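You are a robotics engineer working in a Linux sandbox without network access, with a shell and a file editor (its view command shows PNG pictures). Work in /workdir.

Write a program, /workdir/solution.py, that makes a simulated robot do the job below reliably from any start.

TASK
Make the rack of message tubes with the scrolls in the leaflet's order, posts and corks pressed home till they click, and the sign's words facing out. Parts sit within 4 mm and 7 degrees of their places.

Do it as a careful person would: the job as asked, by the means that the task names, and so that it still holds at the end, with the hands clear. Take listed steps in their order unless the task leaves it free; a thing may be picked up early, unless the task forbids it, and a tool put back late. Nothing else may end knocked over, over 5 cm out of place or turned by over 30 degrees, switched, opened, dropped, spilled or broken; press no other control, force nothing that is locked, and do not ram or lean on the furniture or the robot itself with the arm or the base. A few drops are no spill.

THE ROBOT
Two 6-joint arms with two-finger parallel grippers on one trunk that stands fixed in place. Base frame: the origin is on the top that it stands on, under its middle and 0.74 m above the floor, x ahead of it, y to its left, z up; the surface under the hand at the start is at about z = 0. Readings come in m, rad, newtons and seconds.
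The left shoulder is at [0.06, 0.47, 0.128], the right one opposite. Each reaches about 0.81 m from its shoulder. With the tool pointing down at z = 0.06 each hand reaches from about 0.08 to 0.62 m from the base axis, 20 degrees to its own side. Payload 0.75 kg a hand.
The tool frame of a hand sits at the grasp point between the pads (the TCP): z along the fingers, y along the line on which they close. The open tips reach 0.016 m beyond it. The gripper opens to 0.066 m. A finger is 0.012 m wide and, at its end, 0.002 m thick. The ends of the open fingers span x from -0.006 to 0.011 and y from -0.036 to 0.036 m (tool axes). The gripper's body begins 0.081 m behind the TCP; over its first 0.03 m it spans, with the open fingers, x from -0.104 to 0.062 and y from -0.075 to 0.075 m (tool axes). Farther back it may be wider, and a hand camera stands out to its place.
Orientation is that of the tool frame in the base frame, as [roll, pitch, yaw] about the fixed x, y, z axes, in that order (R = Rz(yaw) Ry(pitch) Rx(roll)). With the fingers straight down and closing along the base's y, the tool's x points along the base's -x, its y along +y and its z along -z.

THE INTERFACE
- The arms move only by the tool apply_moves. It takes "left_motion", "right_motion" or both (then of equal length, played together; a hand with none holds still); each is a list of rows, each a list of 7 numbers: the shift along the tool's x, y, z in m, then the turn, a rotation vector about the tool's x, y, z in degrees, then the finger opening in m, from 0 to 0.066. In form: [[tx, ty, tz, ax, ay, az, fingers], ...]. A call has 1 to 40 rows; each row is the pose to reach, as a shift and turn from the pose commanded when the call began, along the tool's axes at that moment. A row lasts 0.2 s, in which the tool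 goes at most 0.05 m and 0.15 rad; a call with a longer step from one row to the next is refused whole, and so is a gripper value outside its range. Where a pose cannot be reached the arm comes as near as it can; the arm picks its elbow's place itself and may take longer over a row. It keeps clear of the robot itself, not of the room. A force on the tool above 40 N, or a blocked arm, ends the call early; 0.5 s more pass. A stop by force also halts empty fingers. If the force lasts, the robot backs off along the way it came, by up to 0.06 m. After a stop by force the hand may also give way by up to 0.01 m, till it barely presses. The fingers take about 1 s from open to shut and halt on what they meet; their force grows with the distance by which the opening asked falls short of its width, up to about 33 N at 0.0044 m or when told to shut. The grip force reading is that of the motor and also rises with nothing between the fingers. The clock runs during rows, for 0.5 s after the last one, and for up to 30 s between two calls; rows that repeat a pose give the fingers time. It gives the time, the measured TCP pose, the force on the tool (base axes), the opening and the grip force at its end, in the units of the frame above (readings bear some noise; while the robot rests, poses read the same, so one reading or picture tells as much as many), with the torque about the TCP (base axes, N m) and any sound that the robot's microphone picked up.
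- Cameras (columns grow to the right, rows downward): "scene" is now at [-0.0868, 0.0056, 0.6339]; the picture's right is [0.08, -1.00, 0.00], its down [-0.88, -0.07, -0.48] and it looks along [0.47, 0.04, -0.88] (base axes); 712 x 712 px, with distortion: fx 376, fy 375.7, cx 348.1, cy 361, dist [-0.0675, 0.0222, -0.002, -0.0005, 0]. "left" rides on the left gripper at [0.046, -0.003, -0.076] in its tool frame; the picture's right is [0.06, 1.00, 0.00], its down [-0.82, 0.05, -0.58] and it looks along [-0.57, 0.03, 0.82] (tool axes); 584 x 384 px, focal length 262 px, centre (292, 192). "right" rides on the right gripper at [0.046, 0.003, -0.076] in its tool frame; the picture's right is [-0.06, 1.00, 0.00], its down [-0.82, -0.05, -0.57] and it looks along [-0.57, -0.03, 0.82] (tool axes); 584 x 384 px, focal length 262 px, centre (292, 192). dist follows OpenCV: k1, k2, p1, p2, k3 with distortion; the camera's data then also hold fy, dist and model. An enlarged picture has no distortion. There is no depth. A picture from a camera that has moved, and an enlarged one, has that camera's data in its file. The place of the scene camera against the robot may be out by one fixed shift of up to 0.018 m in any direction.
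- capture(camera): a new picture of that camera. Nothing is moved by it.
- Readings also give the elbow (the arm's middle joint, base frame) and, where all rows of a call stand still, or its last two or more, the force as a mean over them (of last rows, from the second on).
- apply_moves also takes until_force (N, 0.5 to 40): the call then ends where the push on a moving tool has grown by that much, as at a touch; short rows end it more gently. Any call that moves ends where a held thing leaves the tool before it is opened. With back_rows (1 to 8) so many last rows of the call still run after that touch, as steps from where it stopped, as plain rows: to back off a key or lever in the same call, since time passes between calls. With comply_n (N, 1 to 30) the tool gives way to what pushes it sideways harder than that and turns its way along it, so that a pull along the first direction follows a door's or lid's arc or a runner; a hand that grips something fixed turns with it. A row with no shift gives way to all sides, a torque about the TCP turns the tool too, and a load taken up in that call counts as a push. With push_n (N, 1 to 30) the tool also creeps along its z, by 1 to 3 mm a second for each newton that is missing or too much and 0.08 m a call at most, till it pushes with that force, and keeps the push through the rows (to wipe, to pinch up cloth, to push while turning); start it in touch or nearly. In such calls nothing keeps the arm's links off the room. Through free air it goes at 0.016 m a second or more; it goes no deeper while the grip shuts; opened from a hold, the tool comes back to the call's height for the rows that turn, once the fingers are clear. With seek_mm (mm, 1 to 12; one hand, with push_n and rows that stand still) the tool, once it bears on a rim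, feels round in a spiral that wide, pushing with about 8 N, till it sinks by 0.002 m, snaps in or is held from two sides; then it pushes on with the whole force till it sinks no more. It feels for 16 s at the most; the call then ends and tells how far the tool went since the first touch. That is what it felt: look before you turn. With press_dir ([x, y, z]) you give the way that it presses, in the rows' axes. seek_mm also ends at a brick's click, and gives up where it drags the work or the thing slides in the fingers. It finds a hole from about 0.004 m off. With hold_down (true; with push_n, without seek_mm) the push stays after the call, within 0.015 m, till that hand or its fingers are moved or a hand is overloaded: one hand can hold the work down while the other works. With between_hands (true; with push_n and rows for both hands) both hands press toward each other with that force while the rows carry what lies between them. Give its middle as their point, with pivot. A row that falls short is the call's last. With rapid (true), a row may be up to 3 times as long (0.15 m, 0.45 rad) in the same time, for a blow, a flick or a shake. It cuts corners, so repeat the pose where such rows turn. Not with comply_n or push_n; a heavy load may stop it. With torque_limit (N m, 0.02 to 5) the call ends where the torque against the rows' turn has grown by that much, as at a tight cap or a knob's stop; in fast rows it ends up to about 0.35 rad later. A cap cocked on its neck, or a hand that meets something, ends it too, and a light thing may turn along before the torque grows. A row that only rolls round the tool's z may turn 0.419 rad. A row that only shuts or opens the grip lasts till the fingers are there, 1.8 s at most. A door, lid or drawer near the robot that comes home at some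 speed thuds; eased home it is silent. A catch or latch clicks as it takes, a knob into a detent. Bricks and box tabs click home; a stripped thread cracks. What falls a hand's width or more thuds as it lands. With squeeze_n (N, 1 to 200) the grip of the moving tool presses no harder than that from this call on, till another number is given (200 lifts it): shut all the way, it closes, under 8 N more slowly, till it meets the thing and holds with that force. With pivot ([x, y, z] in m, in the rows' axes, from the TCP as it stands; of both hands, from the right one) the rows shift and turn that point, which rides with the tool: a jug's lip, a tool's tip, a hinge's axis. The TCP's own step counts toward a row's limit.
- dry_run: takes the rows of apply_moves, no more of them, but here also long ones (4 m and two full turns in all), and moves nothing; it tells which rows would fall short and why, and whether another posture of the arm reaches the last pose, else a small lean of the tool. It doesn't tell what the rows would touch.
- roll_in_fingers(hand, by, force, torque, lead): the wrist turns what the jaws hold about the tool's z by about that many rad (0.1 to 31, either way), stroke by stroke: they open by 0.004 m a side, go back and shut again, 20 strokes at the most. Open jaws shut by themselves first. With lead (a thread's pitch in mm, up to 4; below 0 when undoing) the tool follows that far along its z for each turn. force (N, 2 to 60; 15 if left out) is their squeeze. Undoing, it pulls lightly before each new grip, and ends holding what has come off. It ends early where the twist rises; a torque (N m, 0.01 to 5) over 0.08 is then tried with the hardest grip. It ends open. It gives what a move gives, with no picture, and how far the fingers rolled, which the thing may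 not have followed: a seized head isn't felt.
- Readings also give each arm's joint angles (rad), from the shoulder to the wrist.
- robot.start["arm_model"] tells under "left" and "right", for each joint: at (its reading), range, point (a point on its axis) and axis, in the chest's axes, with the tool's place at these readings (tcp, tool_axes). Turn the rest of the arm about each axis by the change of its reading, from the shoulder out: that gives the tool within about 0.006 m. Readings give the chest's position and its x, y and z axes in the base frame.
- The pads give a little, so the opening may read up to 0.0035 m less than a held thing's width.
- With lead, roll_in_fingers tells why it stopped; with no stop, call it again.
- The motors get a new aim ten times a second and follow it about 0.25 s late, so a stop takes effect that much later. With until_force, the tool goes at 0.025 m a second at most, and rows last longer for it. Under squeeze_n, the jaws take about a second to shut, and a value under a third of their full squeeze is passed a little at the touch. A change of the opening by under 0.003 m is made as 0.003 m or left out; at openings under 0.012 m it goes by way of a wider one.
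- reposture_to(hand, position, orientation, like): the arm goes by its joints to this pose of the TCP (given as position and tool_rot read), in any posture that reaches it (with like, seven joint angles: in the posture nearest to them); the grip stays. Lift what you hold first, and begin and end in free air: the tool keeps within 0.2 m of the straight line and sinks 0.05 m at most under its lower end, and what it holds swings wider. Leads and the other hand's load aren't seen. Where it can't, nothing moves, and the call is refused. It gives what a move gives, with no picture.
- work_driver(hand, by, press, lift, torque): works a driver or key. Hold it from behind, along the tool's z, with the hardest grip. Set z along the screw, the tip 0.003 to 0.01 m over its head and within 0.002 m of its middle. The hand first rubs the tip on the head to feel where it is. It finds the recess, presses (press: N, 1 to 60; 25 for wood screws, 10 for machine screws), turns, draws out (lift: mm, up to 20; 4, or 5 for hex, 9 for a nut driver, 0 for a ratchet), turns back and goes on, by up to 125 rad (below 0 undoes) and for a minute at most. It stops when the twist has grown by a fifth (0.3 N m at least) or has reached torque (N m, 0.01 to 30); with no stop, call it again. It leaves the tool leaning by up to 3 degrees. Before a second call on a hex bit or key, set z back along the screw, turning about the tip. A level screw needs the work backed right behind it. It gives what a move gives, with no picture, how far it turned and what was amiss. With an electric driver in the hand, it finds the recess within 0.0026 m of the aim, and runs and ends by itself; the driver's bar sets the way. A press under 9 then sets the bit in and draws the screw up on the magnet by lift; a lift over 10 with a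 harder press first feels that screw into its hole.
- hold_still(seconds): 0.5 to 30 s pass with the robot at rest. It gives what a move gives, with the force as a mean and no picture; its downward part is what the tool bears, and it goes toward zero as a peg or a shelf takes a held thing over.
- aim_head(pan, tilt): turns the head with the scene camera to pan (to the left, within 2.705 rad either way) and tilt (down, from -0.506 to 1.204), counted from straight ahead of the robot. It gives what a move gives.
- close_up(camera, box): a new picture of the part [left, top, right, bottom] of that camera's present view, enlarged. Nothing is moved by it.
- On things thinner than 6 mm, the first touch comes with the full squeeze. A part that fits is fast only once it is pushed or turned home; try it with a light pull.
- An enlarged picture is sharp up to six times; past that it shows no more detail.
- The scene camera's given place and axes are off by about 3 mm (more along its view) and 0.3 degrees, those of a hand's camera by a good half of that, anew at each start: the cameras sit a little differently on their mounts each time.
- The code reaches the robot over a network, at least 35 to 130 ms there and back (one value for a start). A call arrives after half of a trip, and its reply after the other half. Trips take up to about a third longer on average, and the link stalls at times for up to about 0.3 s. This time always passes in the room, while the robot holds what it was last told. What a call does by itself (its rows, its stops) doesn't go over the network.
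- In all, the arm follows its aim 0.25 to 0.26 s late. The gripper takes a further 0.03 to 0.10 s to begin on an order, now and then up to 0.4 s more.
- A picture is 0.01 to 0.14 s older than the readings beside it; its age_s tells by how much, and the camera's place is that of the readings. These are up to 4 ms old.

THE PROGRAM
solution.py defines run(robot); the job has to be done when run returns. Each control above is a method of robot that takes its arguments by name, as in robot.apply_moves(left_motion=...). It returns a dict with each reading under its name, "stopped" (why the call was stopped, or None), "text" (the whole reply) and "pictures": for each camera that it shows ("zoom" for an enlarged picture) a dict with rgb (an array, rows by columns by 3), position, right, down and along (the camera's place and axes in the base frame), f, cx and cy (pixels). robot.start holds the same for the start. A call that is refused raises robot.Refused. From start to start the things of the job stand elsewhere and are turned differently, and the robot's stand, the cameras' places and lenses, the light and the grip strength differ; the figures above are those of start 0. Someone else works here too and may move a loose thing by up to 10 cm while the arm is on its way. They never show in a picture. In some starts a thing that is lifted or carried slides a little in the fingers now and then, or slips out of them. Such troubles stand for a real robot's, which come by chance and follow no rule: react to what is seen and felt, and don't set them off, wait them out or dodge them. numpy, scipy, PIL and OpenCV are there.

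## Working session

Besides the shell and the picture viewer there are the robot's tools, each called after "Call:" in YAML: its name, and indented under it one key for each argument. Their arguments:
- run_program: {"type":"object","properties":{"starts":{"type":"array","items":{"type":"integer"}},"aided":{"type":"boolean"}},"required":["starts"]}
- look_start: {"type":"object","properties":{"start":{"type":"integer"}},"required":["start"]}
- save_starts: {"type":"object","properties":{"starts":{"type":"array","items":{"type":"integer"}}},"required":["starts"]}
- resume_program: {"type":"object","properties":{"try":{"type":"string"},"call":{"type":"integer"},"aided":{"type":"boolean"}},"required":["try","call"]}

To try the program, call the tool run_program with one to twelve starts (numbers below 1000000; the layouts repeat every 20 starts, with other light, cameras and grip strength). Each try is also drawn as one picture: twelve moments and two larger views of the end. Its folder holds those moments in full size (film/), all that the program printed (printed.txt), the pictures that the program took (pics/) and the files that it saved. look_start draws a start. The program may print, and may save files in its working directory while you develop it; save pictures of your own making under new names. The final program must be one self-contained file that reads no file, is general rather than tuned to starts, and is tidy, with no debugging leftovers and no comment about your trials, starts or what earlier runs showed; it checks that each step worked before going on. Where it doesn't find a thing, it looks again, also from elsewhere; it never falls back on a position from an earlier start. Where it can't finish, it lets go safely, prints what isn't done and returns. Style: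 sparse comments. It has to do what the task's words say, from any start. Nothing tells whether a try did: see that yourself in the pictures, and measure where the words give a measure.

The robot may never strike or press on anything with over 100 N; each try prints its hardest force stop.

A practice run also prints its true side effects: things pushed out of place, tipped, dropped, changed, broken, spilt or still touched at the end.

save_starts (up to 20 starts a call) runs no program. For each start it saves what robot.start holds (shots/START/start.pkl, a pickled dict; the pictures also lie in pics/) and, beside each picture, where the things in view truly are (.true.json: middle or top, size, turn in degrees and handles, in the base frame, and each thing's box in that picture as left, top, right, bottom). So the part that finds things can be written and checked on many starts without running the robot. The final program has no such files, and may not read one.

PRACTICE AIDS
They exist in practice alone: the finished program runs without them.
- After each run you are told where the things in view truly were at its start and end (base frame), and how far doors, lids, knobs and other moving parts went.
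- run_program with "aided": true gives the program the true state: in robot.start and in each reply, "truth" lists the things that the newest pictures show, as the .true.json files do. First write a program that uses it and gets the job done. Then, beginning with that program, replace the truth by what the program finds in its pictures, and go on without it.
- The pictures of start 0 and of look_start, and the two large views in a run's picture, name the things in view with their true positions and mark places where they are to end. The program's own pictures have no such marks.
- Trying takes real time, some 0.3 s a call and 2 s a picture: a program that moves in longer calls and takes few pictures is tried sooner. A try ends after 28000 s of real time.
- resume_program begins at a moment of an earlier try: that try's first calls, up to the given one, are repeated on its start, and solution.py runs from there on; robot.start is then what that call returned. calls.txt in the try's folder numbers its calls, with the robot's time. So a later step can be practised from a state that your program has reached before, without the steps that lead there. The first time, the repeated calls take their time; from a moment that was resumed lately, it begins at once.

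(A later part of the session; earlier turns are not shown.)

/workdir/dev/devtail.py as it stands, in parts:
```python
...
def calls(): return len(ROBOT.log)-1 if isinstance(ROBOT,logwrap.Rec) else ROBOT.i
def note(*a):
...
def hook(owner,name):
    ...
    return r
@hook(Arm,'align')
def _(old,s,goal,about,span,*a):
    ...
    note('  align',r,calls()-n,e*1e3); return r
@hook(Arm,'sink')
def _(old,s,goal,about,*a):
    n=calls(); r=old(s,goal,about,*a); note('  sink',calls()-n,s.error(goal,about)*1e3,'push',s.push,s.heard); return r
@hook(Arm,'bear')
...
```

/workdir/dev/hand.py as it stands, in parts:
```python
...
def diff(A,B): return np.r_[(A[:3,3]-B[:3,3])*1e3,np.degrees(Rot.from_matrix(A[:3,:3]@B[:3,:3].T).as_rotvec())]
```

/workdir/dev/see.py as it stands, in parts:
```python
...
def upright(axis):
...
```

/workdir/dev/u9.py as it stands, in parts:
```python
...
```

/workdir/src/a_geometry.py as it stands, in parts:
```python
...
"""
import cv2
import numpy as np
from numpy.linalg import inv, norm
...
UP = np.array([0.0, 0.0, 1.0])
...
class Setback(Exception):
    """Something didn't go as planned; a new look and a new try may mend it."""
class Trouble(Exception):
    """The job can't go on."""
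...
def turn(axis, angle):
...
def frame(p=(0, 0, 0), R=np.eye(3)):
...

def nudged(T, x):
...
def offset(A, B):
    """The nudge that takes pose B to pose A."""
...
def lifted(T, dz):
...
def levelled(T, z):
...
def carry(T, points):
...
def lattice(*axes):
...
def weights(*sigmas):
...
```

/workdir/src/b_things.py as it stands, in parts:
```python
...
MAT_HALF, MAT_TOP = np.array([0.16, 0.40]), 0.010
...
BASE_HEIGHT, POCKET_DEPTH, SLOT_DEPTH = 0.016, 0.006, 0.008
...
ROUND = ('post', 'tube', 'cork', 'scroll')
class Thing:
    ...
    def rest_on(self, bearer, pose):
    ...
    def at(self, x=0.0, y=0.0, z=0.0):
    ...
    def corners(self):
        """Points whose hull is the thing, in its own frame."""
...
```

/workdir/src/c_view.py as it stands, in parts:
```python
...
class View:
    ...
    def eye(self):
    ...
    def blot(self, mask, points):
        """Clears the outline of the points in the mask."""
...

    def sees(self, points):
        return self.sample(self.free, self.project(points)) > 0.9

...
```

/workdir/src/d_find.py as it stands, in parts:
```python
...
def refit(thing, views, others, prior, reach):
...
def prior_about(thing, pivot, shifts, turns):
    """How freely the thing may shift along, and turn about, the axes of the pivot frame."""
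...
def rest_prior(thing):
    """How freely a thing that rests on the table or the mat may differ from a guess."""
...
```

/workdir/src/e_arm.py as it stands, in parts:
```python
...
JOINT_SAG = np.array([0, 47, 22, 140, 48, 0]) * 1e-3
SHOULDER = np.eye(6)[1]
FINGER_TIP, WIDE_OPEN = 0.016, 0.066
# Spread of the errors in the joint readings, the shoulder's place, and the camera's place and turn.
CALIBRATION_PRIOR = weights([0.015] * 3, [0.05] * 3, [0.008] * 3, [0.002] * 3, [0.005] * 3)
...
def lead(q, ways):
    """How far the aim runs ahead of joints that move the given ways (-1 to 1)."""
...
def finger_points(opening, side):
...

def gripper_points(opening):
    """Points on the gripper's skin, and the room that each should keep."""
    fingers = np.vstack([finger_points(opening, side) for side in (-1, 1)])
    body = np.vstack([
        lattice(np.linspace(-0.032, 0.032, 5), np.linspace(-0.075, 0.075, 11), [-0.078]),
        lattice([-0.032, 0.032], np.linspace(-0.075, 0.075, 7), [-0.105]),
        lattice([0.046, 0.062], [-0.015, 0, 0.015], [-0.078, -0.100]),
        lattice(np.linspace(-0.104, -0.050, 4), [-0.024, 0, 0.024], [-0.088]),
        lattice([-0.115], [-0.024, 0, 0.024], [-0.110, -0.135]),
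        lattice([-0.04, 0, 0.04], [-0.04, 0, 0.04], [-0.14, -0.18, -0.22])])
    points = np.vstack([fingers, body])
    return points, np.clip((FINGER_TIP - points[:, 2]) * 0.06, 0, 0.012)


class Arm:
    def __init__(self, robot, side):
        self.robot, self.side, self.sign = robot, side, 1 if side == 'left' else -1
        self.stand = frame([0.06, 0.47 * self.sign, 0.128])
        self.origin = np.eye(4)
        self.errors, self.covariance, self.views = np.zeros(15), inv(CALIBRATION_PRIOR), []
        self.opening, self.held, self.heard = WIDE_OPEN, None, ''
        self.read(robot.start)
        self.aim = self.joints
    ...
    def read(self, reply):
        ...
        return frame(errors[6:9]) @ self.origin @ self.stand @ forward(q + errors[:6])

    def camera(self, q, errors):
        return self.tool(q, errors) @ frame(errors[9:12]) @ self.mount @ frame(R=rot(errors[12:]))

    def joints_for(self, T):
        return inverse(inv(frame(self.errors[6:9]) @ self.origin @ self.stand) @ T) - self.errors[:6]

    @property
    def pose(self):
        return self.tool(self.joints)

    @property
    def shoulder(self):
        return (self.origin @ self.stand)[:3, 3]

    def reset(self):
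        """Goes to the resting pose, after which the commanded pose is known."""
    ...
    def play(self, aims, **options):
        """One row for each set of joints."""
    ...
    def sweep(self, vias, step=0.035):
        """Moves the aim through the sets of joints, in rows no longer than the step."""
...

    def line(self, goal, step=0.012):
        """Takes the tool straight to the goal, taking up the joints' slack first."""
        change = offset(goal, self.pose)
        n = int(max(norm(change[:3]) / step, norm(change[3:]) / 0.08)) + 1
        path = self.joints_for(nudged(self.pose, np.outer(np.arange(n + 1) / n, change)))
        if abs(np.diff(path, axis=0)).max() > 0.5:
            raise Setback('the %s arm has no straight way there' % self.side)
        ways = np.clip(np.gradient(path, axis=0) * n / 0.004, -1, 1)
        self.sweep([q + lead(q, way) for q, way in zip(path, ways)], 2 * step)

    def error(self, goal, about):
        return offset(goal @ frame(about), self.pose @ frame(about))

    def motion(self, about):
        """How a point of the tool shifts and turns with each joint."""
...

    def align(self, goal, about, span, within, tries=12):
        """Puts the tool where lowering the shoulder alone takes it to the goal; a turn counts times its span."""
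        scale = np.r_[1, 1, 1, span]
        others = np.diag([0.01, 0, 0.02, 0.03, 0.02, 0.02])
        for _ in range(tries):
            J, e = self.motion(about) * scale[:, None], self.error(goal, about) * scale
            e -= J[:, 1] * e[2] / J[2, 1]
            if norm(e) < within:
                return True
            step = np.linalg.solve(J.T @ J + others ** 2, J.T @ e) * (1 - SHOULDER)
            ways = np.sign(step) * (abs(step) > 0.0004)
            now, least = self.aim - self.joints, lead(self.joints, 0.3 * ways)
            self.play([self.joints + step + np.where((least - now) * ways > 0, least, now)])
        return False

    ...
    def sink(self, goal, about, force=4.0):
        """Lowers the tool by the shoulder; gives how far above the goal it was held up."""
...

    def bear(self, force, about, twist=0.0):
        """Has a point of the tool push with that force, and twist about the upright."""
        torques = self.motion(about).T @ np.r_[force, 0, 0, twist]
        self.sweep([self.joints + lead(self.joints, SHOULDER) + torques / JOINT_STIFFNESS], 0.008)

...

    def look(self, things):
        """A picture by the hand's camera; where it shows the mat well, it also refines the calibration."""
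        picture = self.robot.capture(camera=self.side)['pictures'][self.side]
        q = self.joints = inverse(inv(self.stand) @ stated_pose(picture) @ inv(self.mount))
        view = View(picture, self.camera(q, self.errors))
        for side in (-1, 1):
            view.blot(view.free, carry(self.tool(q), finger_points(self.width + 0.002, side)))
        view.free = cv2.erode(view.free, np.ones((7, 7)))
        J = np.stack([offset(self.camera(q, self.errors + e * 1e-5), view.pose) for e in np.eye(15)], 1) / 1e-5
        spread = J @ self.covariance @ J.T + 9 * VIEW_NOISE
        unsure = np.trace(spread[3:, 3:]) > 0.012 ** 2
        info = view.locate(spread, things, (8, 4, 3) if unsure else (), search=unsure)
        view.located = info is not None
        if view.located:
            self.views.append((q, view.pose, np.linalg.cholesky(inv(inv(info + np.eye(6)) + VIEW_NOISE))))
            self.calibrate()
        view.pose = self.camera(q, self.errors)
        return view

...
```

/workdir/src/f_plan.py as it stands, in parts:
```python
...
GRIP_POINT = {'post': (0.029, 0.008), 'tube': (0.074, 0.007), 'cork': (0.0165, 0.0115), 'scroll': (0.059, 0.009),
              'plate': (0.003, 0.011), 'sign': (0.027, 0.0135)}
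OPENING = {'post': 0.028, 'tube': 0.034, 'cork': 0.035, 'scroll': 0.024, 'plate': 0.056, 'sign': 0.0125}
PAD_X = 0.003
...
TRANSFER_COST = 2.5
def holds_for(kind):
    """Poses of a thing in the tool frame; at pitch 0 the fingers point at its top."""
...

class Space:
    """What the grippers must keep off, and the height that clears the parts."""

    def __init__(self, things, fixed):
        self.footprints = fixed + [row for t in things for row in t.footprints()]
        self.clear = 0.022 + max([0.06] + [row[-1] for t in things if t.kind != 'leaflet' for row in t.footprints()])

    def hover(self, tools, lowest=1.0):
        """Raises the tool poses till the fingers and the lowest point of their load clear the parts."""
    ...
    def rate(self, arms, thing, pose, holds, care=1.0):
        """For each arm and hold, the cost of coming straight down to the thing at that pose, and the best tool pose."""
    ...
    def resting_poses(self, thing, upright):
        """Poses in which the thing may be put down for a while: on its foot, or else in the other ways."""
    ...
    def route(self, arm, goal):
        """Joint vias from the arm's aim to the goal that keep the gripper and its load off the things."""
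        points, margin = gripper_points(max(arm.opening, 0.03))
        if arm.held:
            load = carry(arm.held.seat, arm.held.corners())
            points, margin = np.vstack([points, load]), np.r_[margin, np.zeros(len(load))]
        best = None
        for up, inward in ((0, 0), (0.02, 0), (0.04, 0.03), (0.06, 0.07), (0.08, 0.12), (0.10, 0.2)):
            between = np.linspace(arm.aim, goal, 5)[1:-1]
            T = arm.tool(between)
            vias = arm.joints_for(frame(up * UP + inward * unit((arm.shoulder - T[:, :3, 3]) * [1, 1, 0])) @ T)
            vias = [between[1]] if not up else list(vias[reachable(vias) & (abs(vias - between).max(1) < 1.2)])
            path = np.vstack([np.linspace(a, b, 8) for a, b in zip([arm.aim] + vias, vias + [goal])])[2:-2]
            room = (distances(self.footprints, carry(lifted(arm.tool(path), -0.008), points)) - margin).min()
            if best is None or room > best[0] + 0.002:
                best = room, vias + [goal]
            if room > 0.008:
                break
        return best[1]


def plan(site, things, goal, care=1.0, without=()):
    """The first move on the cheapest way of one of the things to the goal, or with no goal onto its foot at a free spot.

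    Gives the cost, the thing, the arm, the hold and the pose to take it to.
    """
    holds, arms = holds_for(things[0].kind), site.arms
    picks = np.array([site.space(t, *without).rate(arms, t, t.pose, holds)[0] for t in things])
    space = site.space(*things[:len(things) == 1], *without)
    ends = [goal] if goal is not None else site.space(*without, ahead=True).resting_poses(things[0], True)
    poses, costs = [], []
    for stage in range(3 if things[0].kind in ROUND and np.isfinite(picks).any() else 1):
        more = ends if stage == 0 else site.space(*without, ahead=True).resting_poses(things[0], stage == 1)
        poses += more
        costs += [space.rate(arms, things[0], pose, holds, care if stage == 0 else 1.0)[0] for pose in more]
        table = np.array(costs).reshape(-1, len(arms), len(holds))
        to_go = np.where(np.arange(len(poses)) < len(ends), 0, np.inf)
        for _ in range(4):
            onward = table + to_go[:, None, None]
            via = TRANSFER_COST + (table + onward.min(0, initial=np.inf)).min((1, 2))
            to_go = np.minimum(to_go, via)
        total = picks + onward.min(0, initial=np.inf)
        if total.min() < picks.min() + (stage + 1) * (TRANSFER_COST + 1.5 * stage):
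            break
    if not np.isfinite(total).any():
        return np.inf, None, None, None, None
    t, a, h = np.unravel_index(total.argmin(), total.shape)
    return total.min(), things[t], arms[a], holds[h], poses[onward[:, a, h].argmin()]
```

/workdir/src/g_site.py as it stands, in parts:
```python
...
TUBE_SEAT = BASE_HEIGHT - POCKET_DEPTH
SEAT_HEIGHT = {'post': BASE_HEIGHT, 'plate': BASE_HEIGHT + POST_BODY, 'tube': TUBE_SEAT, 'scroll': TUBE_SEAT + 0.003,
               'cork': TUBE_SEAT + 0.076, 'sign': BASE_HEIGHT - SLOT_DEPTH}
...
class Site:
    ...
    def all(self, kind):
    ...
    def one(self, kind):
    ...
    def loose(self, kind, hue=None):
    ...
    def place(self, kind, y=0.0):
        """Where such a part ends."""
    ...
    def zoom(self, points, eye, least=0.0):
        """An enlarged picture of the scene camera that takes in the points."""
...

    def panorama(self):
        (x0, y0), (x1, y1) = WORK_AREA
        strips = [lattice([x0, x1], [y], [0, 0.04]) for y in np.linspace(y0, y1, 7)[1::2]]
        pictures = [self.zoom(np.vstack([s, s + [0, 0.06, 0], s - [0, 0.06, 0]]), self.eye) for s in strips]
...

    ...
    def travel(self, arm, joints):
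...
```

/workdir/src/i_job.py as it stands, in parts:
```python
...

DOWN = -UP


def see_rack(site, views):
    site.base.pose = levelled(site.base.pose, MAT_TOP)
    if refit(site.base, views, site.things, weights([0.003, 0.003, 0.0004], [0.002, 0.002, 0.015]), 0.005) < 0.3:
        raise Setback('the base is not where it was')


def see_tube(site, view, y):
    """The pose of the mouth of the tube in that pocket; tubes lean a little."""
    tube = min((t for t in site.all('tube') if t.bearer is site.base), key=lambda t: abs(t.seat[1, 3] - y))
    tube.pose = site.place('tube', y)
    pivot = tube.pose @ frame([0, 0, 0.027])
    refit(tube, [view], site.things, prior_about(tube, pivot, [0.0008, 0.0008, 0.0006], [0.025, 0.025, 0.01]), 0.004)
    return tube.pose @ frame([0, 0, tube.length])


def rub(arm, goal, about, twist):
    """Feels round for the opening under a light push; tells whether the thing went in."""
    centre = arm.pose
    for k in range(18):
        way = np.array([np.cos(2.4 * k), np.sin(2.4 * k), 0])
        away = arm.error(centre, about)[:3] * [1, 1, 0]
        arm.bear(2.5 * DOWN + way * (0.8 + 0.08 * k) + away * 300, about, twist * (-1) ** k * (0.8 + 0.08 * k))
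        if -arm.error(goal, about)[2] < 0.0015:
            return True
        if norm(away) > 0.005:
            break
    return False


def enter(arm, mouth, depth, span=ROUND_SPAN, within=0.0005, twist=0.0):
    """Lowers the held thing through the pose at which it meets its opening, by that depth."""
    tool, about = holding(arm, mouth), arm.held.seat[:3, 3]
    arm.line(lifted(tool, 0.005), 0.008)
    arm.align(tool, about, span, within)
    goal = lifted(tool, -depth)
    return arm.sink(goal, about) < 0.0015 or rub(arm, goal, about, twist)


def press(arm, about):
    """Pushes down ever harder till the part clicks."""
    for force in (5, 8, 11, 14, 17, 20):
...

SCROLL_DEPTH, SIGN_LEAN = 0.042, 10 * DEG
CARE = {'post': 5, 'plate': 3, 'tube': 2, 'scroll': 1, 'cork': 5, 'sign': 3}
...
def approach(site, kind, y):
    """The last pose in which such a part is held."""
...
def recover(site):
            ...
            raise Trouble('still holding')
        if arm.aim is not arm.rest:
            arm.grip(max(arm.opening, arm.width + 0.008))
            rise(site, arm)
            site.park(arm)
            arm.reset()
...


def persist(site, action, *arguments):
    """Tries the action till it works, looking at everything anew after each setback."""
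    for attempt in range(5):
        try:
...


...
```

```bash
cd /workdir; python3 - <<'EOF'
import re
p='src/e_arm.py'; s=open(p).read()
a=s.index('    def line(self'); b=s.index('    def error(self')
s=s[:a]+'''    def follow(self, path, step):
        """Takes the joints along the path, with the aim leading each by its slack."""
        aims, ways = [], np.zeros(6)
        for a, b in zip(path, path[1:]):
            before, ways = ways, np.clip(ways + (b - a) / 0.004, -1, 1)
            aims += [a + lead(a, ways)] * (not aims or bool(abs(ways - before).max() > 0.7)) + [b + lead(b, ways)]
        self.sweep(aims, step)

    def line(self, goal, step=0.012):
        change = offset(goal, self.pose)
        n = int(max(norm(change[:3]) / step, norm(change[3:]) / 0.08)) + 1
        path = self.joints_for(nudged(self.pose, np.outer(np.arange(n + 1) / n, change)))
        if abs(np.diff(path, axis=0)).max() > 0.5:
            raise Setback('the %s arm has no straight way there' % self.side)
        self.follow(path, 2 * step)

    def peck(self, goal, run_up=1.0):
        """Rises and comes down on the goal. Joints stick in small steps, so the idle ones take a run-up."""
        top, half, near, end = self.joints_for(lifted(goal, np.array([0.011, 0.007, 0.0035, 0])))
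        start = top - np.where(end < top, -1, 1) * RUN_UP * run_up
        up = self.joints_for(lifted(self.pose, max(0.001, goal[2, 3] + 0.010 - self.pose[2, 3])))
        self.follow([self.joints, up, start, half, half, near, end], 0.03)

'''+s[b:]
a=s.index('    def align(self'); b=s.index('    @property\n    def push')
s=s[:a]+s[b:]
s=s.replace("SHOULDER = np.eye(6)[1]\n","SHOULDER = np.eye(6)[1]\nRUN_UP = np.array([7, 0, 0, 12, 0, 12]) * 1e-3\n")
s=s.replace('''    def bear(self, force, about, twist=0.0):
        """Has a point of the tool push with that force, and twist about the upright."""
        torques = self.motion(about).T @ np.r_[force, 0, 0, twist]
''','''    def bear(self, force, about):
        """Has a point of the tool push down with that force."""
        torques = -force * self.motion(about)[2]
''')
s=s.replace('''        view = View(picture, self.camera(q, self.errors))
        for side in (-1, 1):
            view.blot(view.free, carry(self.tool(q), finger_points(self.width + 0.002, side)))
        view.free = cv2.erode(view.free, np.ones((7, 7)))
''','''        view = View(picture, self.camera(q, self.errors))
        self.mask(view)
''')
s=s.replace('''    def look(self, things):''','''    def mask(self, view, body=False):
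        parts = [finger_points(self.width + 0.002, side) for side in (-1, 1)] + [GRIPPER_BODY] * body
        clear = np.ones_like(view.free)
        for points in parts:
            view.blot(clear, carry(self.pose, points))
        view.free = view.free * cv2.erode(clear, np.ones((7, 7)))

    def look(self, things):''')
a=s.index('def gripper_points'); b=s.index('class Arm')
s=s[:a]+'''def gripper_points(opening):
    """Points on the gripper's skin, and the room that each should keep."""
    points = np.vstack([finger_points(opening, -1), finger_points(opening, 1), GRIPPER_BODY])
    return points, np.clip((FINGER_TIP - points[:, 2]) * 0.06, 0, 0.012)


'''+s[b:]
s=s.replace("# Spread of the errors",'''GRIPPER_BODY = np.vstack([
    lattice(np.linspace(-0.032, 0.032, 5), np.linspace(-0.075, 0.075, 11), [-0.078]),
    lattice([-0.032, 0.032], np.linspace(-0.075, 0.075, 7), [-0.105]),
    lattice([0.046, 0.062], [-0.015, 0, 0.015], [-0.078, -0.100]),
    lattice(np.linspace(-0.104, -0.050, 4), [-0.024, 0, 0.024], [-0.088]),
    lattice([-0.115], [-0.024, 0, 0.024], [-0.110, -0.135]),
    lattice([-0.04, 0, 0.04], [-0.04, 0, 0.04], [-0.14, -0.18, -0.22])])
# Spread of the errors''')
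open(p,'w').write(s)

p='src/c_view.py'; s=open(p).read()
s=s.replace('''    def sees(self, points):''','''    def unmasked(self):
        view = copy.copy(self)
        view.free = np.pad(np.ones_like(self.free)[1:-1, 1:-1], 1)
        return view

    def sees(self, points):''')
open(p,'w').write(s)
p='src/a_geometry.py'; s=open(p).read()
s=s.replace('import cv2\n','import copy\n\nimport cv2\n')
open(p,'w').write(s)

p='src/g_site.py'; s=open(p).read()
s=s.replace('''    def panorama(self):''','''    def watch(self, *things):
        """A close view of the things by the scene camera."""
        points = np.vstack([carry(t.pose, t.corners()) for t in things])
        view = View(self.zoom(points.mean(0) + 1.12 * (points - points.mean(0)), self.eye), self.eye)
        for arm in self.arms:
            arm.mask(view, body=True)
        return view

    def panorama(self):''')
open(p,'w').write(s)

p='src/f_plan.py'; s=open(p).read()
s=s.replace("'plate': (0.003, 0.011)","'plate': (0.003, 0.0125)")
s=s.replace('''def plan(site, things, goal, care=1.0, without=()):''','''def plan(site, things, goal, care=1.0, regrip=False):''')
a=s.index("    holds, arms = holds_for(things[0].kind), site.arms")
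s=s[:a]+'''    first, arms = things[0], site.arms
    holds = holds_for(first.kind)
    if first.bearer in arms:
        holds = np.vstack([holds, first.seat[None]])
        picks = np.full((1, len(arms), len(holds)), np.inf)
        picks[0, arms.index(first.bearer), -1] = 0
    else:
        picks = np.array([site.space(t).rate(arms, t, t.pose, holds)[0] for t in things])
    space = site.space(*things[:len(things) == 1])
    later = site.space(first.bearer in arms and first, ahead=True)
    ends = [goal] if goal is not None else later.resting_poses(first, True)
    poses, costs = [], []
    for stage in range(3 if first.kind in ROUND and np.isfinite(picks).any() else 1):
        more = ends if stage == 0 else later.resting_poses(first, stage == 1)
        poses += more
        costs += [space.rate(arms, first, pose, holds, care if stage == 0 else 1.0)[0] for pose in more]
        table = np.array(costs).reshape(-1, len(arms), len(holds))
        if goal is not None and first.kind in ROUND:
            table[0] += end_on(holds)
            table[0, :, -1] += 20 * regrip
        to_go = np.where(np.arange(len(poses)) < len(ends), 0, np.inf)
        for _ in range(4):
            onward = table + to_go[:, None, None]
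            via = TRANSFER_COST + (table + onward.min(0, initial=np.inf)).min((1, 2))
            to_go = np.minimum(to_go, via)
        total = picks + onward.min(0, initial=np.inf)
        if total.min() < picks.min() + (stage + 1) * (TRANSFER_COST + 1.5 * stage):
            break
    if not np.isfinite(total).any():
        return np.inf, None, None, None, None
    t, a, h = np.unravel_index(total.argmin(), total.shape)
    return total.min(), things[t], arms[a], holds[h], poses[onward[:, a, h].argmin()]


'''
s=s.replace('''class Space:''','''def end_on(holds):
    """The cost of holds in which the hand's camera looks along the thing, and so can't tell where its foot is."""
    return 4 * np.exp(-(norm(np.cross(holds[:, :3, 2], [-0.48, 0, 0.88]), axis=1) / 0.3) ** 2)


class Space:''')
open(p,'w').write(s)
EOF
cat > src/h_hands.py <<'EOF'
# ---------------------------------------------------------------- handling

SQUEEZE = {'post': 200, 'tube': 22, 'cork': 200, 'scroll': 10, 'plate': 200, 'sign': 22}


def lowest(thing, pose=None):
    return carry(thing.pose if pose is None else pose, thing.corners())[:, 2].min()


def rise(site, arm):
    """Lifts the hand straight up till it clears the parts."""
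    hover = site.space(arm.held).hover(arm.pose, lowest(arm.held) if arm.held else 1.0)
    steps = lifted(arm.pose, np.linspace(0.01, hover[2, 3] - arm.pose[2, 3], 12))
    within = arm.joints_for(steps)[:, 2] > 0.4
    arm.line(steps[max(within.sum() - 1, 0)])


def come_over(site, arm, tool):
    low = lowest(arm.held, tool @ arm.held.seat) if arm.held else 1.0
    joints = arm.joints_for(site.space(arm.held).hover(tool, low))
    site.travel(arm, joints + lead(joints, -0.5 * SHOULDER))


def tool_for(site, arm, thing, pose, hold, care=1.0):
    cost, tools = site.space(thing).rate([arm], thing, pose, hold[None], care)
    if not np.isfinite(cost).all():
        raise Setback('no room for the %s hand with the %s' % (arm.side, thing.kind))
    return tools[0, 0]


def alike(kind, pose, near):
    """Of the poses that look like this one, the one turned most like the near one."""
    R = near[:3, :3].T @ pose[:3, :3]
    spin = np.arctan2(R[0, 1] - R[1, 0], R[0, 0] + R[1, 1])
    return pose @ frame(R=turn(2, spin if kind in ROUND else np.pi * round(spin / np.pi)))


def see_hold(arm, views):
    """Measures how the thing sits in the fingers; it may have slid."""
    thing = arm.held
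    views = [views[0].unmasked()] + views[1:]
    pads = arm.pose @ frame([PAD_X, 0, GRIP_POINT[thing.kind][1]])
    firm = refit(thing, views, [], prior_about(thing, pads, [0.001, 0.0015, 0.001], [0.01, 0.015, 0.01]), 0.004)
    seat = thing.seat
    slid = refit(thing, views, [], prior_about(thing, pads, [0.005, 0.001, 0.005], [0.015, 0.15, 0.015]), 0.012)
    if slid < firm + 0.06:
        thing.seat = seat


def see_thing(site, arm, thing):
    view = arm.look(site.things)
    if thing.bearer:
        prior = prior_about(thing, thing.pose, [0.002, 0.002, 0.001], [0.06, 0.06, 0.01])
    else:
        prior = rest_prior(thing)
    if refit(thing, [view], site.things, prior, 0.007) < 0.35:
        raise Setback('the %s is not where it was' % thing.kind)


def pick(site, arm, thing, hold):
    about = np.array([PAD_X, 0, GRIP_POINT[thing.kind][1]])
    tool = tool_for(site, arm, thing, thing.pose, hold)
    top = carry(thing.pose, thing.corners())[:, 2].max()
    arm.opening = OPENING[thing.kind]
    come_over(site, arm, tool)
    arm.line(lifted(tool, top + 0.035 - tool[2, 3]))
    see_thing(site, arm, thing)
    tool = tool_for(site, arm, thing, thing.pose, hold)
    arm.line(lifted(tool, top + 0.024 - tool[2, 3]))
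    arm.line(lifted(tool, 0.002), 0.008)
    if arm.sink(tool, about) > 0.003:
        raise Setback('the fingers met something above the %s' % thing.kind)
    arm.grip(0, squeeze_n=SQUEEZE[thing.kind])
    if not -0.0045 < arm.width - 2 * thing.radius < 0.002:
        raise Setback('the fingers missed the %s' % thing.kind)
    arm.held = thing
    thing.rest_on(arm, tool @ hold)
    grip = thing.seat @ frame([0, 0, GRIP_POINT[thing.kind][0]])
    pitch = Rotation.from_matrix(grip[:3, :3] @ hold[:3, :3].T).as_rotvec()[1]
    thing.seat = frame(grip[:3, 3] * [1, 0, 1], turn(1, pitch) @ hold[:3, :3]) @ frame([0, 0, -GRIP_POINT[thing.kind][0]])
    rise(site, arm)


def bring(site, arm, pose, gap, care=1.0, also=()):
    """Carries the held thing to the gap above the pose; gives two views of it there."""
    thing = arm.held
    tool = tool_for(site, arm, thing, pose, thing.seat, care)
    if norm(arm.error(tool, thing.seat[:3, 3]) * [1, 1, 0, 0.05, 0.05, 0.05]) > 0.012:
        if lowest(thing) < site.space(thing).clear - 0.01:
            rise(site, arm)
        come_over(site, arm, tool)
    elif lowest(thing) < lowest(thing, pose) + gap - 0.008:
        arm.line(lifted(arm.pose, lowest(thing, pose) + gap - lowest(thing)))
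    arm.line(lifted(tool, gap))
    views = [arm.look(site.things), site.watch(thing, *also)]
    see_hold(arm, views)
    return views


def holding(arm, pose):
    """The tool pose, near the present one, that has the held thing at the pose."""
    return alike(arm.held.kind, pose, arm.held.pose) @ inv(arm.held.seat)


def let_go(site, arm, bearer, pose):
    thing, arm.held = arm.held, None
    thing.rest_on(bearer, pose)
    arm.play([arm.joints + lead(arm.joints, 0.3 * SHOULDER)])
    arm.grip(OPENING[thing.kind])
    rise(site, arm)


def put_down(site, arm, pose):
    thing = arm.held
    bring(site, arm, pose, 0.022)
    tool, about = holding(arm, pose), thing.seat[:3, 3]
    arm.line(lifted(tool, 0.003), 0.008)
    arm.sink(lifted(tool, -0.004), about, 2.0)
    let_go(site, arm, None, frame([*(thing.at()[:2] - pose[:2, 3]), 0]) @ pose)


def fetch(site, kind, hue, goal, care, regrip=False):
    """Gets such a part into a hand that can take it to the goal, putting it down on the way where needed."""
    things = [arm.held for arm in site.arms if arm.held] or site.loose(kind, hue)
    for _ in range(6):
        if not things:
            raise Setback('no %s is to be seen' % kind)
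        _, thing, arm, hold, pose = plan(site, things, goal, care, regrip and things[0].bearer in site.arms)
        if thing is None:
            raise Setback('no %s can be gripped' % kind)
        if not arm.held:
            pick(site, arm, thing, hold)
        if pose is goal:
            return arm
        put_down(site, arm, pose)
        things = [thing]
    raise Setback("the %s couldn't be gripped as it is needed" % kind)


def shelve(site, thing):
    """Stands the thing at a free spot; tells whether there was a way."""
    for _ in range(4):
        _, found, arm, hold, pose = plan(site, [thing], None)
        if found is None:
            return False
        if not arm.held:
            pick(site, arm, thing, hold)
        put_down(site, arm, pose)
        if thing.standing:
            return True
    return False


EOF
python3 - <<'EOF'
p='/workdir/src/i_job.py'; s=open(p).read()
a=s.index('DOWN = -UP'); b=s.index('SCROLL_DEPTH, SIGN_LEAN')
s=s[:a]+'''def see_rack(site, views):
    site.base.pose = levelled(site.base.pose, MAT_TOP)
    if refit(site.base, views, site.things, weights([0.003, 0.003, 0.0004], [0.002, 0.002, 0.015]), 0.005) < 0.3:
        raise Setback('the base is not where it was')


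def see_tube(site, views, y):
    """The pose of the mouth of the tube in that pocket; tubes lean a little."""
    tube = min((t for t in site.all('tube') if t.bearer is site.base), key=lambda t: abs(t.seat[1, 3] - y))
    tube.pose = site.place('tube', y)
    pivot = tube.pose @ frame([0, 0, 0.027])
    refit(tube, views, site.things, prior_about(tube, pivot, [0.0008, 0.0008, 0.0006], [0.025, 0.025, 0.01]), 0.004)
    return tube.pose @ frame([0, 0, tube.length])


def offer(site, arm, pose, gap):
    """Holds the part over its place, and measures both it and the rack."""
    views = bring(site, arm, pose, gap, CARE[arm.held.kind], [site.base])
    see_rack(site, views)
    return views


def enter(arm, mouth, depth, spread, tries=6, run_up=1.0):
    """Pecks about the pose at which the held thing meets its opening, till it goes in by that depth."""
    foot = arm.held.seat
    mouth = alike(arm.held.kind, mouth, arm.held.pose)
    bias = np.zeros(6)
    for k in range(tries):
        shift = spread * np.sqrt(k / tries) * np.r_[np.cos(2.4 * k), np.sin(2.4 * k), 0, 0, 0, 0]
        arm.peck(lifted(nudged(mouth, shift - bias), -0.003) @ inv(foot), run_up)
        if arm.sink(lifted(mouth, -depth) @ inv(foot), foot[:3, 3], 3.0) < 0.0015:
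            return True
        bias += (offset(arm.held.pose, mouth) - shift) * [1, 1, 0, 0, 0, 1] / (k + 2)
    return False


def press(arm, about):
    """Pushes down ever harder till the part clicks."""
    for force in (5, 8, 11, 14, 17, 20):
        if 'snap' in arm.heard:
            break
        arm.bear(force, about)
    return 'snap' in arm.heard


def mount_post(site, arm, y):
    post = arm.held
    for spread in SPREADS:
        offer(site, arm, site.place('post', y), 0.028)
        arm.heard = ''
        if enter(arm, lifted(site.place('post', y), 0.010), 0.006, spread) and press(arm, post.seat[:3, 3]):
            site.base.riders.append(post)
            return let_go(site, arm, site.base, site.place('post', y))
    raise Setback("the post didn't click home")


def mount_plate(site, arm, y):
    plate = arm.held
    for spread in SPREADS:
        offer(site, arm, site.place('plate'), 0.022)
        if enter(arm, lifted(site.place('plate'), 0.010), 0.009, spread, 10):
            site.base.riders.append(plate)
            return let_go(site, arm, site.base, site.place('plate'))
    raise Setback("the plate didn't go over the pins")


def mount_tube(site, arm, y):
    through = SEAT_HEIGHT['plate'] + 0.006 - TUBE_SEAT
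    for spread in SPREADS:
        offer(site, arm, site.place('tube', y), through + 0.016)
        seat = site.place('tube', y)
        if enter(arm, lifted(seat, through), 0.006, 2 * spread):
            arm.line(holding(arm, lifted(seat, POCKET_DEPTH + 0.008)), 0.008)
            if enter(arm, lifted(seat, POCKET_DEPTH), POCKET_DEPTH - 0.001, 0.002, run_up=0):
                arm.sink(lifted(arm.pose, -0.006), np.zeros(3), 2.0)
                return let_go(site, arm, site.base, seat)
    raise Setback("the tube didn't go into its pocket")


def mount_scroll(site, arm, y):
    for spread in SPREADS:
        mouth = see_tube(site, offer(site, arm, approach(site, 'scroll', y), SCROLL_DEPTH + 0.025), y)
        if enter(arm, mouth, 0.006, 3 * spread):
            deep = holding(arm, mouth @ frame([0, 0, -SCROLL_DEPTH]))
            arm.line(deep, 0.008)
            if abs(arm.error(deep, np.zeros(3))[2]) < 0.006:
                return let_go(site, arm, site.base, site.place('scroll', y))
    raise Setback("the scroll didn't go into its tube")


def mount_cork(site, arm, y):
    cork = arm.held
    for spread in SPREADS:
        mouth = see_tube(site, offer(site, arm, site.place('cork', y), 0.035), y)
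        arm.heard = ''
        if enter(arm, mouth, 0.004, spread) and press(arm, cork.seat[:3, 3]):
            return let_go(site, arm, site.base, site.place('cork', y))
    raise Setback("the cork didn't click home")


def mount_sign(site, arm, y):
    for spread in SPREADS:
        offer(site, arm, approach(site, 'sign', y), 0.018)
        if enter(arm, approach(site, 'sign', y), 0.004, spread, run_up=0.5):
            return let_go(site, arm, site.base, site.place('sign'))
    raise Setback("the sign didn't go into its slot")


SPREADS = (0.0005, 0.001, 0.0015, 0.001)
'''+s[b:]
s=s.replace('''        if arm.held:
            raise Trouble('still holding')
        if arm.aim is not arm.rest:
            arm.grip(max(arm.opening, arm.width + 0.008))
''','''        if arm.aim is not arm.rest:
            if not arm.held:
                arm.grip(min(WIDE_OPEN, max(arm.opening, arm.width + 0.008)))
''')
s=s.replace("for attempt in range(5)","for attempt in range(3)")
open(p,'w').write(s)

p='/workdir/dev/devtail.py'; s=open(p).read()
a=s.index("@hook(Arm,'align')"); b=s.index("@hook(Arm,'sink')")
s=s[:a]+'''@hook(Arm,'peck')
def _(old,s,goal,*a):
    old(s,goal,*a); note('  peck',-s.error(goal,s.held.seat[:3,3] if s.held else np.zeros(3))*1e3,'push %.1f'%s.push,s.heard)
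'''+s[b:]
s=s.replace("note('  sink',calls()-n,s.error(goal,about)*1e3,'push',s.push,s.heard)","note('  sink',calls()-n,-s.error(goal,about)*1e3,'push %.1f'%s.push,s.heard)")
open(p,'w').write(s)
EOF
python3 build.py dev/devtail.py; python3 dev/u9.py 1 | cut -c1-170
```

```text
SURVEY t[-15 232  53]:1.04 t[125 383  52]:1.02 t[118 138  53]:1.00 t[  2 290  53]:0.96 t[135  76  53]:0.85 p[-97 197  19]:1.18 p[-88 152  19]:1.07 c[ 106 -102   20]:1.34 
PLAN post cost 7.86 left from [-87.6 151.6  18.8] up -0.0 pitch 90 (array([-42.5, 191.7,  19. ]), 0) cpu 1.2
PLAN post cost 4.73 left from [-96.7 197.5  19. ] up -0.0 pitch 52 (array([ -30., -180.,   10.]), 1) cpu 0.9
PLAN cork cost 0.555 left from [ 82.7 -12.3  20.5] up 1.0 pitch 22 (array([-190.,   70.,    0.]), 1) cpu 0.8
PLAN plate cost 0.721 left from [-95.3   0.1  21.6] up 1.0 pitch 12 goal cpu 0.0
PLAN tube cost 1.01 left from [125.3 382.8  52.2] up 1.0 pitch 32 goal cpu 0.3
PLAN tube cost 0.681 left from [  1.9 290.   53.1] up 1.0 pitch 22 goal cpu 0.2
PLAN tube cost 0.538 left from [-15.5 231.8  53.5] up 1.0 pitch 12 goal cpu 0.2
PLAN tube cost 0.304 left from [118.  138.1  53.3] up 1.0 pitch 12 goal cpu 0.1
PLAN tube cost 0.607 left from [134.9  76.1  52.8] up 1.0 pitch 22 goal cpu 0.1
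PLAN scroll cost 1.64 right from [  72.  -306.9   46.1] up 1.0 pitch 32 goal cpu 0.1
PLAN scroll cost 0.891 right from [  72.1 -165.9   46. ] up 1.0 pitch 32 goal cpu 0.1
PLAN scroll cost 0.607 right from [  72.  -353.9   46.1] up 1.0 pitch 22 goal cpu 0.1
PLAN scroll cost 0.448 right from [  72.1 -212.9   46.1] up 1.0 pitch 12 goal cpu 0.1
PLAN scroll cost 0.319 right from [  72.1 -259.9   46.1] up 1.0 pitch 12 goal cpu 0.1
PLAN cork cost 0.717 left from [-190.    70.    10.5] up 1.0 pitch 12 goal cpu 0.4
PLAN cork cost 0.727 left from [-18.2 370.1  20.5] up 1.0 pitch 12 goal cpu 0.3
PLAN cork cost 0.768 left from [135.6 331.8  20.1] up 1.0 pitch 12 goal cpu 0.2
PLAN cork cost 0.768 right from [ -42.7 -281.1   19.6] up 1.0 pitch 12 goal cpu 0.2
PLAN cork cost 1.17 right from [ 106.  -101.9   19.8] up 1.0 pitch 12 goal cpu 0.1
PLAN sign cost 21.7 right from [ -95.  -239.7   24.9] up 1.0 pitch -12 goal cpu 0.0
```

Call:
run_program:
  starts: [0,1,3]
  aided: true

```text
start 0: the program ran to its end; ended at 217 s after 157 calls; force stops 0; side effects: none; picture: runs/015_start0/film.png
truly, at the start (base frame, m): rack top plate middle [0.27, 0.015, 0.021], turned -90.0 degrees; message tube middle [0.475, 0.343, 0.053], turned 100.0 degrees; pink message scroll middle [0.437, -0.292, 0.046], turned -90.0 degrees; message tube middle [0.507, 0.474, 0.012], turned -176.0 degrees; yellow message scroll middle [0.437, -0.151, 0.046], turned -90.0 degrees; message tube middle [0.396, 0.298, 0.053], turned 178.0 degrees; green message scroll middle [0.437, -0.339, 0.046], turned -90.0 degrees; message tube middle [0.509, 0.118, 0.053], turned 161.0 degrees; blue message scroll middle [0.437, -0.198, 0.046], turned -90.0 degrees; message tube middle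 [0.481, 0.172, 0.053], turned -111.0 degrees; purple message scroll middle [0.437, -0.245, 0.046], turned -90.0 degrees; rack sign middle [0.27, -0.225, 0.025], turned -90.0 degrees; rack post middle [0.185, 0.107, 0.011], turned -71.0 degrees; rack post middle [0.27, 0.388, 0.019], turned 162.0 degrees; cork stopper middle [0.389, 0.345, 0.021], turned -18.0 degrees; cork stopper middle [0.514, 0.279, 0.021], turned 39.0 degrees
truly, at the end (base frame, m): rack top plate middle [0.27, 0.015, 0.021], turned -90.0 degrees; message tube middle [0.475, 0.343, 0.053], turned 100.0 degrees; pink message scroll middle [0.437, -0.292, 0.046], turned -90.0 degrees; message tube middle [0.507, 0.474, 0.012], turned -176.0 degrees; yellow message scroll middle [0.437, -0.151, 0.046], turned -90.0 degrees; message tube middle [0.396, 0.298, 0.053], turned 178.0 degrees; green message scroll middle [0.437, -0.339, 0.046], turned -90.0 degrees; message tube middle [0.509, 0.118, 0.053], turned 161.0 degrees; blue message scroll middle [0.437, -0.198, 0.046], turned -90.0 degrees; message tube middle [0.481, 0.172, 0.053], turned -111.0 degrees; purple message scroll middle [0.437, -0.245, 0.046], turned -90.0 degrees; rack sign middle [0.27, -0.225, 0.025], turned -90.0 degrees; rack post middle [0.127, 0.074, 0.009], turned 117.0 degrees; rack post middle [0.387, 0.126, 0.051], turned -34.0 degrees; cork stopper middle [0.389, 0.345, 0.021], turned -18.0 degrees; cork stopper middle [0.514, 0.279, 0.021], turned 39.0 degrees
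setback: the post is not where it was
setback: no post can be gripped
setback: no post can be gripped
not done: too many setbacks

start 1: the program ran to its end; ended at 790 s after 570 calls; force stops 1, the hardest at 40 N; side effects: tubes tube4 is still touched; picture: runs/015_start1/film.png
truly, at the start (base frame, m): rack top plate middle [0.27, 0.015, 0.021], turned -90.0 degrees; message tube middle [0.371, 0.306, 0.053], turned -169.0 degrees; pink message scroll middle [0.437, -0.292, 0.046], turned -90.0 degrees; message tube middle [0.489, 0.397, 0.053], turned 82.0 degrees; yellow message scroll middle [0.437, -0.151, 0.046], turned -90.0 degrees; message tube middle [0.351, 0.247, 0.053], turned 26.0 degrees; green message scroll middle [0.437, -0.339, 0.046], turned -90.0 degrees; message tube middle [0.483, 0.153, 0.053], turned 164.0 degrees; blue message scroll middle [0.437, -0.198, 0.046], turned -90.0 degrees; message tube middle [0.5, 0.091, 0.053], turned 12.0 degrees; purple message scroll middle [0.437, -0.245, 0.046], turned -90.0 degrees; rack sign middle [0.27, -0.225, 0.025], turned -90.0 degrees; rack post middle [0.277, 0.167, 0.019], turned 40.0 degrees; rack post middle [0.268, 0.212, 0.019], turned 153.0 degrees; cork stopper middle [0.501, 0.347, 0.021], turned 47.0 degrees; cork stopper middle [0.351, 0.386, 0.021], turned 54.0 degrees
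truly, at the end (base frame, m): rack top plate middle [0.399, 0.024, 0.074], turned -97.0 degrees; message tube middle [0.392, -0.015, 0.063], turned 157.0 degrees; pink message scroll middle [0.391, 0.104, 0.118], turned -43.0 degrees; message tube middle [0.388, -0.054, 0.063], turned 30.0 degrees; yellow message scroll middle [0.402, 0.066, 0.058], turned -77.0 degrees; message tube middle [0.396, 0.025, 0.064], turned 16.0 degrees; green message scroll middle [0.396, 0.027, 0.058], turned -38.0 degrees; message tube middle [0.4, 0.065, 0.064], turned 124.0 degrees; blue message scroll middle [0.391, -0.014, 0.058], turned -66.0 degrees; message tube middle [0.392, 0.101, 0.123], turned -19.0 degrees; purple message scroll middle [0.386, -0.052, 0.057], turned -73.0 degrees; rack sign middle [0.27, -0.225, 0.025], turned -90.0 degrees; rack post middle [0.39, 0.135, 0.051], turned -75.0 degrees; rack post middle [0.385, -0.084, 0.051], turned 130.0 degrees; cork stopper middle [0.501, 0.347, 0.021], turned 47.0 degrees; cork stopper middle [0.351, 0.386, 0.021], turned 54.0 degrees
setback: the cork didn't click home
setback: the cork didn't click home
setback: stopped in row 11 (left hand): the force on the tool passed its limit at 40 N (the readings are from after the stop); the commanded pose is now the measured one
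not done: too many setbacks

start 3: the program ran to its end; ended at 869 s after 632 calls; force stops 0; side effects: tubes cork1 is still touched; tubes tube3 is still touched; picture: runs/015_start3/film.png
truly, at the start (base frame, m): rack top plate middle [0.27, 0.015, 0.021], turned -90.0 degrees; message tube middle [0.491, 0.413, 0.053], turned 81.0 degrees; pink message scroll middle [0.437, -0.292, 0.046], turned -90.0 degrees; message tube middle [0.584, 0.303, 0.012], turned 84.0 degrees; yellow message scroll middle [0.437, -0.151, 0.046], turned -90.0 degrees; message tube middle [0.325, 0.308, 0.053], turned -26.0 degrees; green message scroll middle [0.437, -0.339, 0.046], turned -90.0 degrees; message tube middle [0.49, 0.114, 0.053], turned -2.0 degrees; blue message scroll middle [0.437, -0.198, 0.046], turned -90.0 degrees; message tube middle [0.447, 0.119, 0.053], turned -109.0 degrees; purple message scroll middle [0.437, -0.245, 0.046], turned -90.0 degrees; rack sign middle [0.27, -0.225, 0.025], turned -90.0 degrees; rack post middle [0.214, 0.102, 0.019], turned -5.0 degrees; rack post middle [0.237, 0.319, 0.019], turned -140.0 degrees; cork stopper middle [0.346, 0.376, 0.021], turned -38.0 degrees; cork stopper middle [0.392, 0.29, 0.021], turned 95.0 degrees
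truly, at the end (base frame, m): rack top plate middle [0.383, 0.018, 0.069], turned -90.0 degrees; message tube middle [0.384, -0.023, 0.062], turned 30.0 degrees; pink message scroll middle [0.384, 0.097, 0.057], turned -43.0 degrees; message tube middle [0.384, 0.097, 0.062], turned -43.0 degrees; yellow message scroll middle [0.385, 0.059, 0.057], turned -72.0 degrees; message tube middle [0.383, -0.063, 0.062], turned -57.0 degrees; green message scroll middle [0.385, 0.018, 0.057], turned -36.0 degrees; message tube middle [0.383, 0.059, 0.062], turned -26.0 degrees; blue message scroll middle [0.384, -0.023, 0.057], turned -65.0 degrees; message tube middle [0.383, 0.017, 0.062], turned -134.0 degrees; purple message scroll middle [0.383, -0.064, 0.057], turned -70.0 degrees; rack sign middle [0.27, -0.225, 0.025], turned -90.0 degrees; rack post middle [0.384, 0.127, 0.051], turned 27.0 degrees; rack post middle [0.384, -0.093, 0.051], turned 64.0 degrees; cork stopper middle [0.384, 0.097, 0.107], turned -38.0 degrees; cork stopper middle [0.381, 0.062, 0.114], turned 32.0 degrees
setback: the cork didn't click home
setback: the cork didn't click home
setback: the cork didn't click home
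not done: too many setbacks
```

```bash
cd /workdir; for d in runs/015_*; do echo $d; grep -E "STEP|SETBACK" $d/notes.txt | cut -c1-90 | tr '\n' ';'; echo; done
```

```text
runs/015_start0
[39] STEP 0 post 0.11;[78] STEP 1 post -0.11;[81] SETBACK the post is not where it was;[119] SETBACK no post can be gripped;[157] SETBACK no post can be gripped;
runs/015_start1
[39] STEP 0 post 0.11;[99] STEP 1 post -0.11;[140] STEP 2;[158] STEP 3 plate 0;[176] STEP 4 tube -0.08;[201] STEP 5 tube -0.04;[222] STEP 6 tube 0;[243] STEP 7 tube 0.04;[264] STEP 8 tube 0.08;[287] STEP 9 scroll 0.08;[306] STEP 10 scroll 0.04;[324] STEP 11 scroll 0;[341] STEP 12 scroll -0.04;[362] STEP 13 scroll -0.08;[379] STEP 14 cork 0.08;[438] SETBACK the cork didn't click home;[526] SETBACK the cork didn't click home;[570] SETBACK stopped in row 11 (left hand): the force on the tool passed its limit at 40 ;
runs/015_start3
[39] STEP 0 post 0.11;[80] STEP 1 post -0.11;[139] STEP 2;[139] STEP 3 plate 0;[158] STEP 4 tube -0.08;[179] STEP 5 tube -0.04;[202] STEP 6 tube 0;[223] STEP 7 tube 0.04;[244] STEP 8 tube 0.08;[284] STEP 9 scroll 0.08;[302] STEP 10 scroll 0.04;[319] STEP 11 scroll 0;[337] STEP 12 scroll -0.04;[355] STEP 13 scroll -0.08;[373] STEP 14 cork 0.08;[395] STEP 15 cork 0.04;[459] SETBACK the cork didn't click home;[545] SETBACK the cork didn't click home;[632] SETBACK the cork didn't click home;
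```

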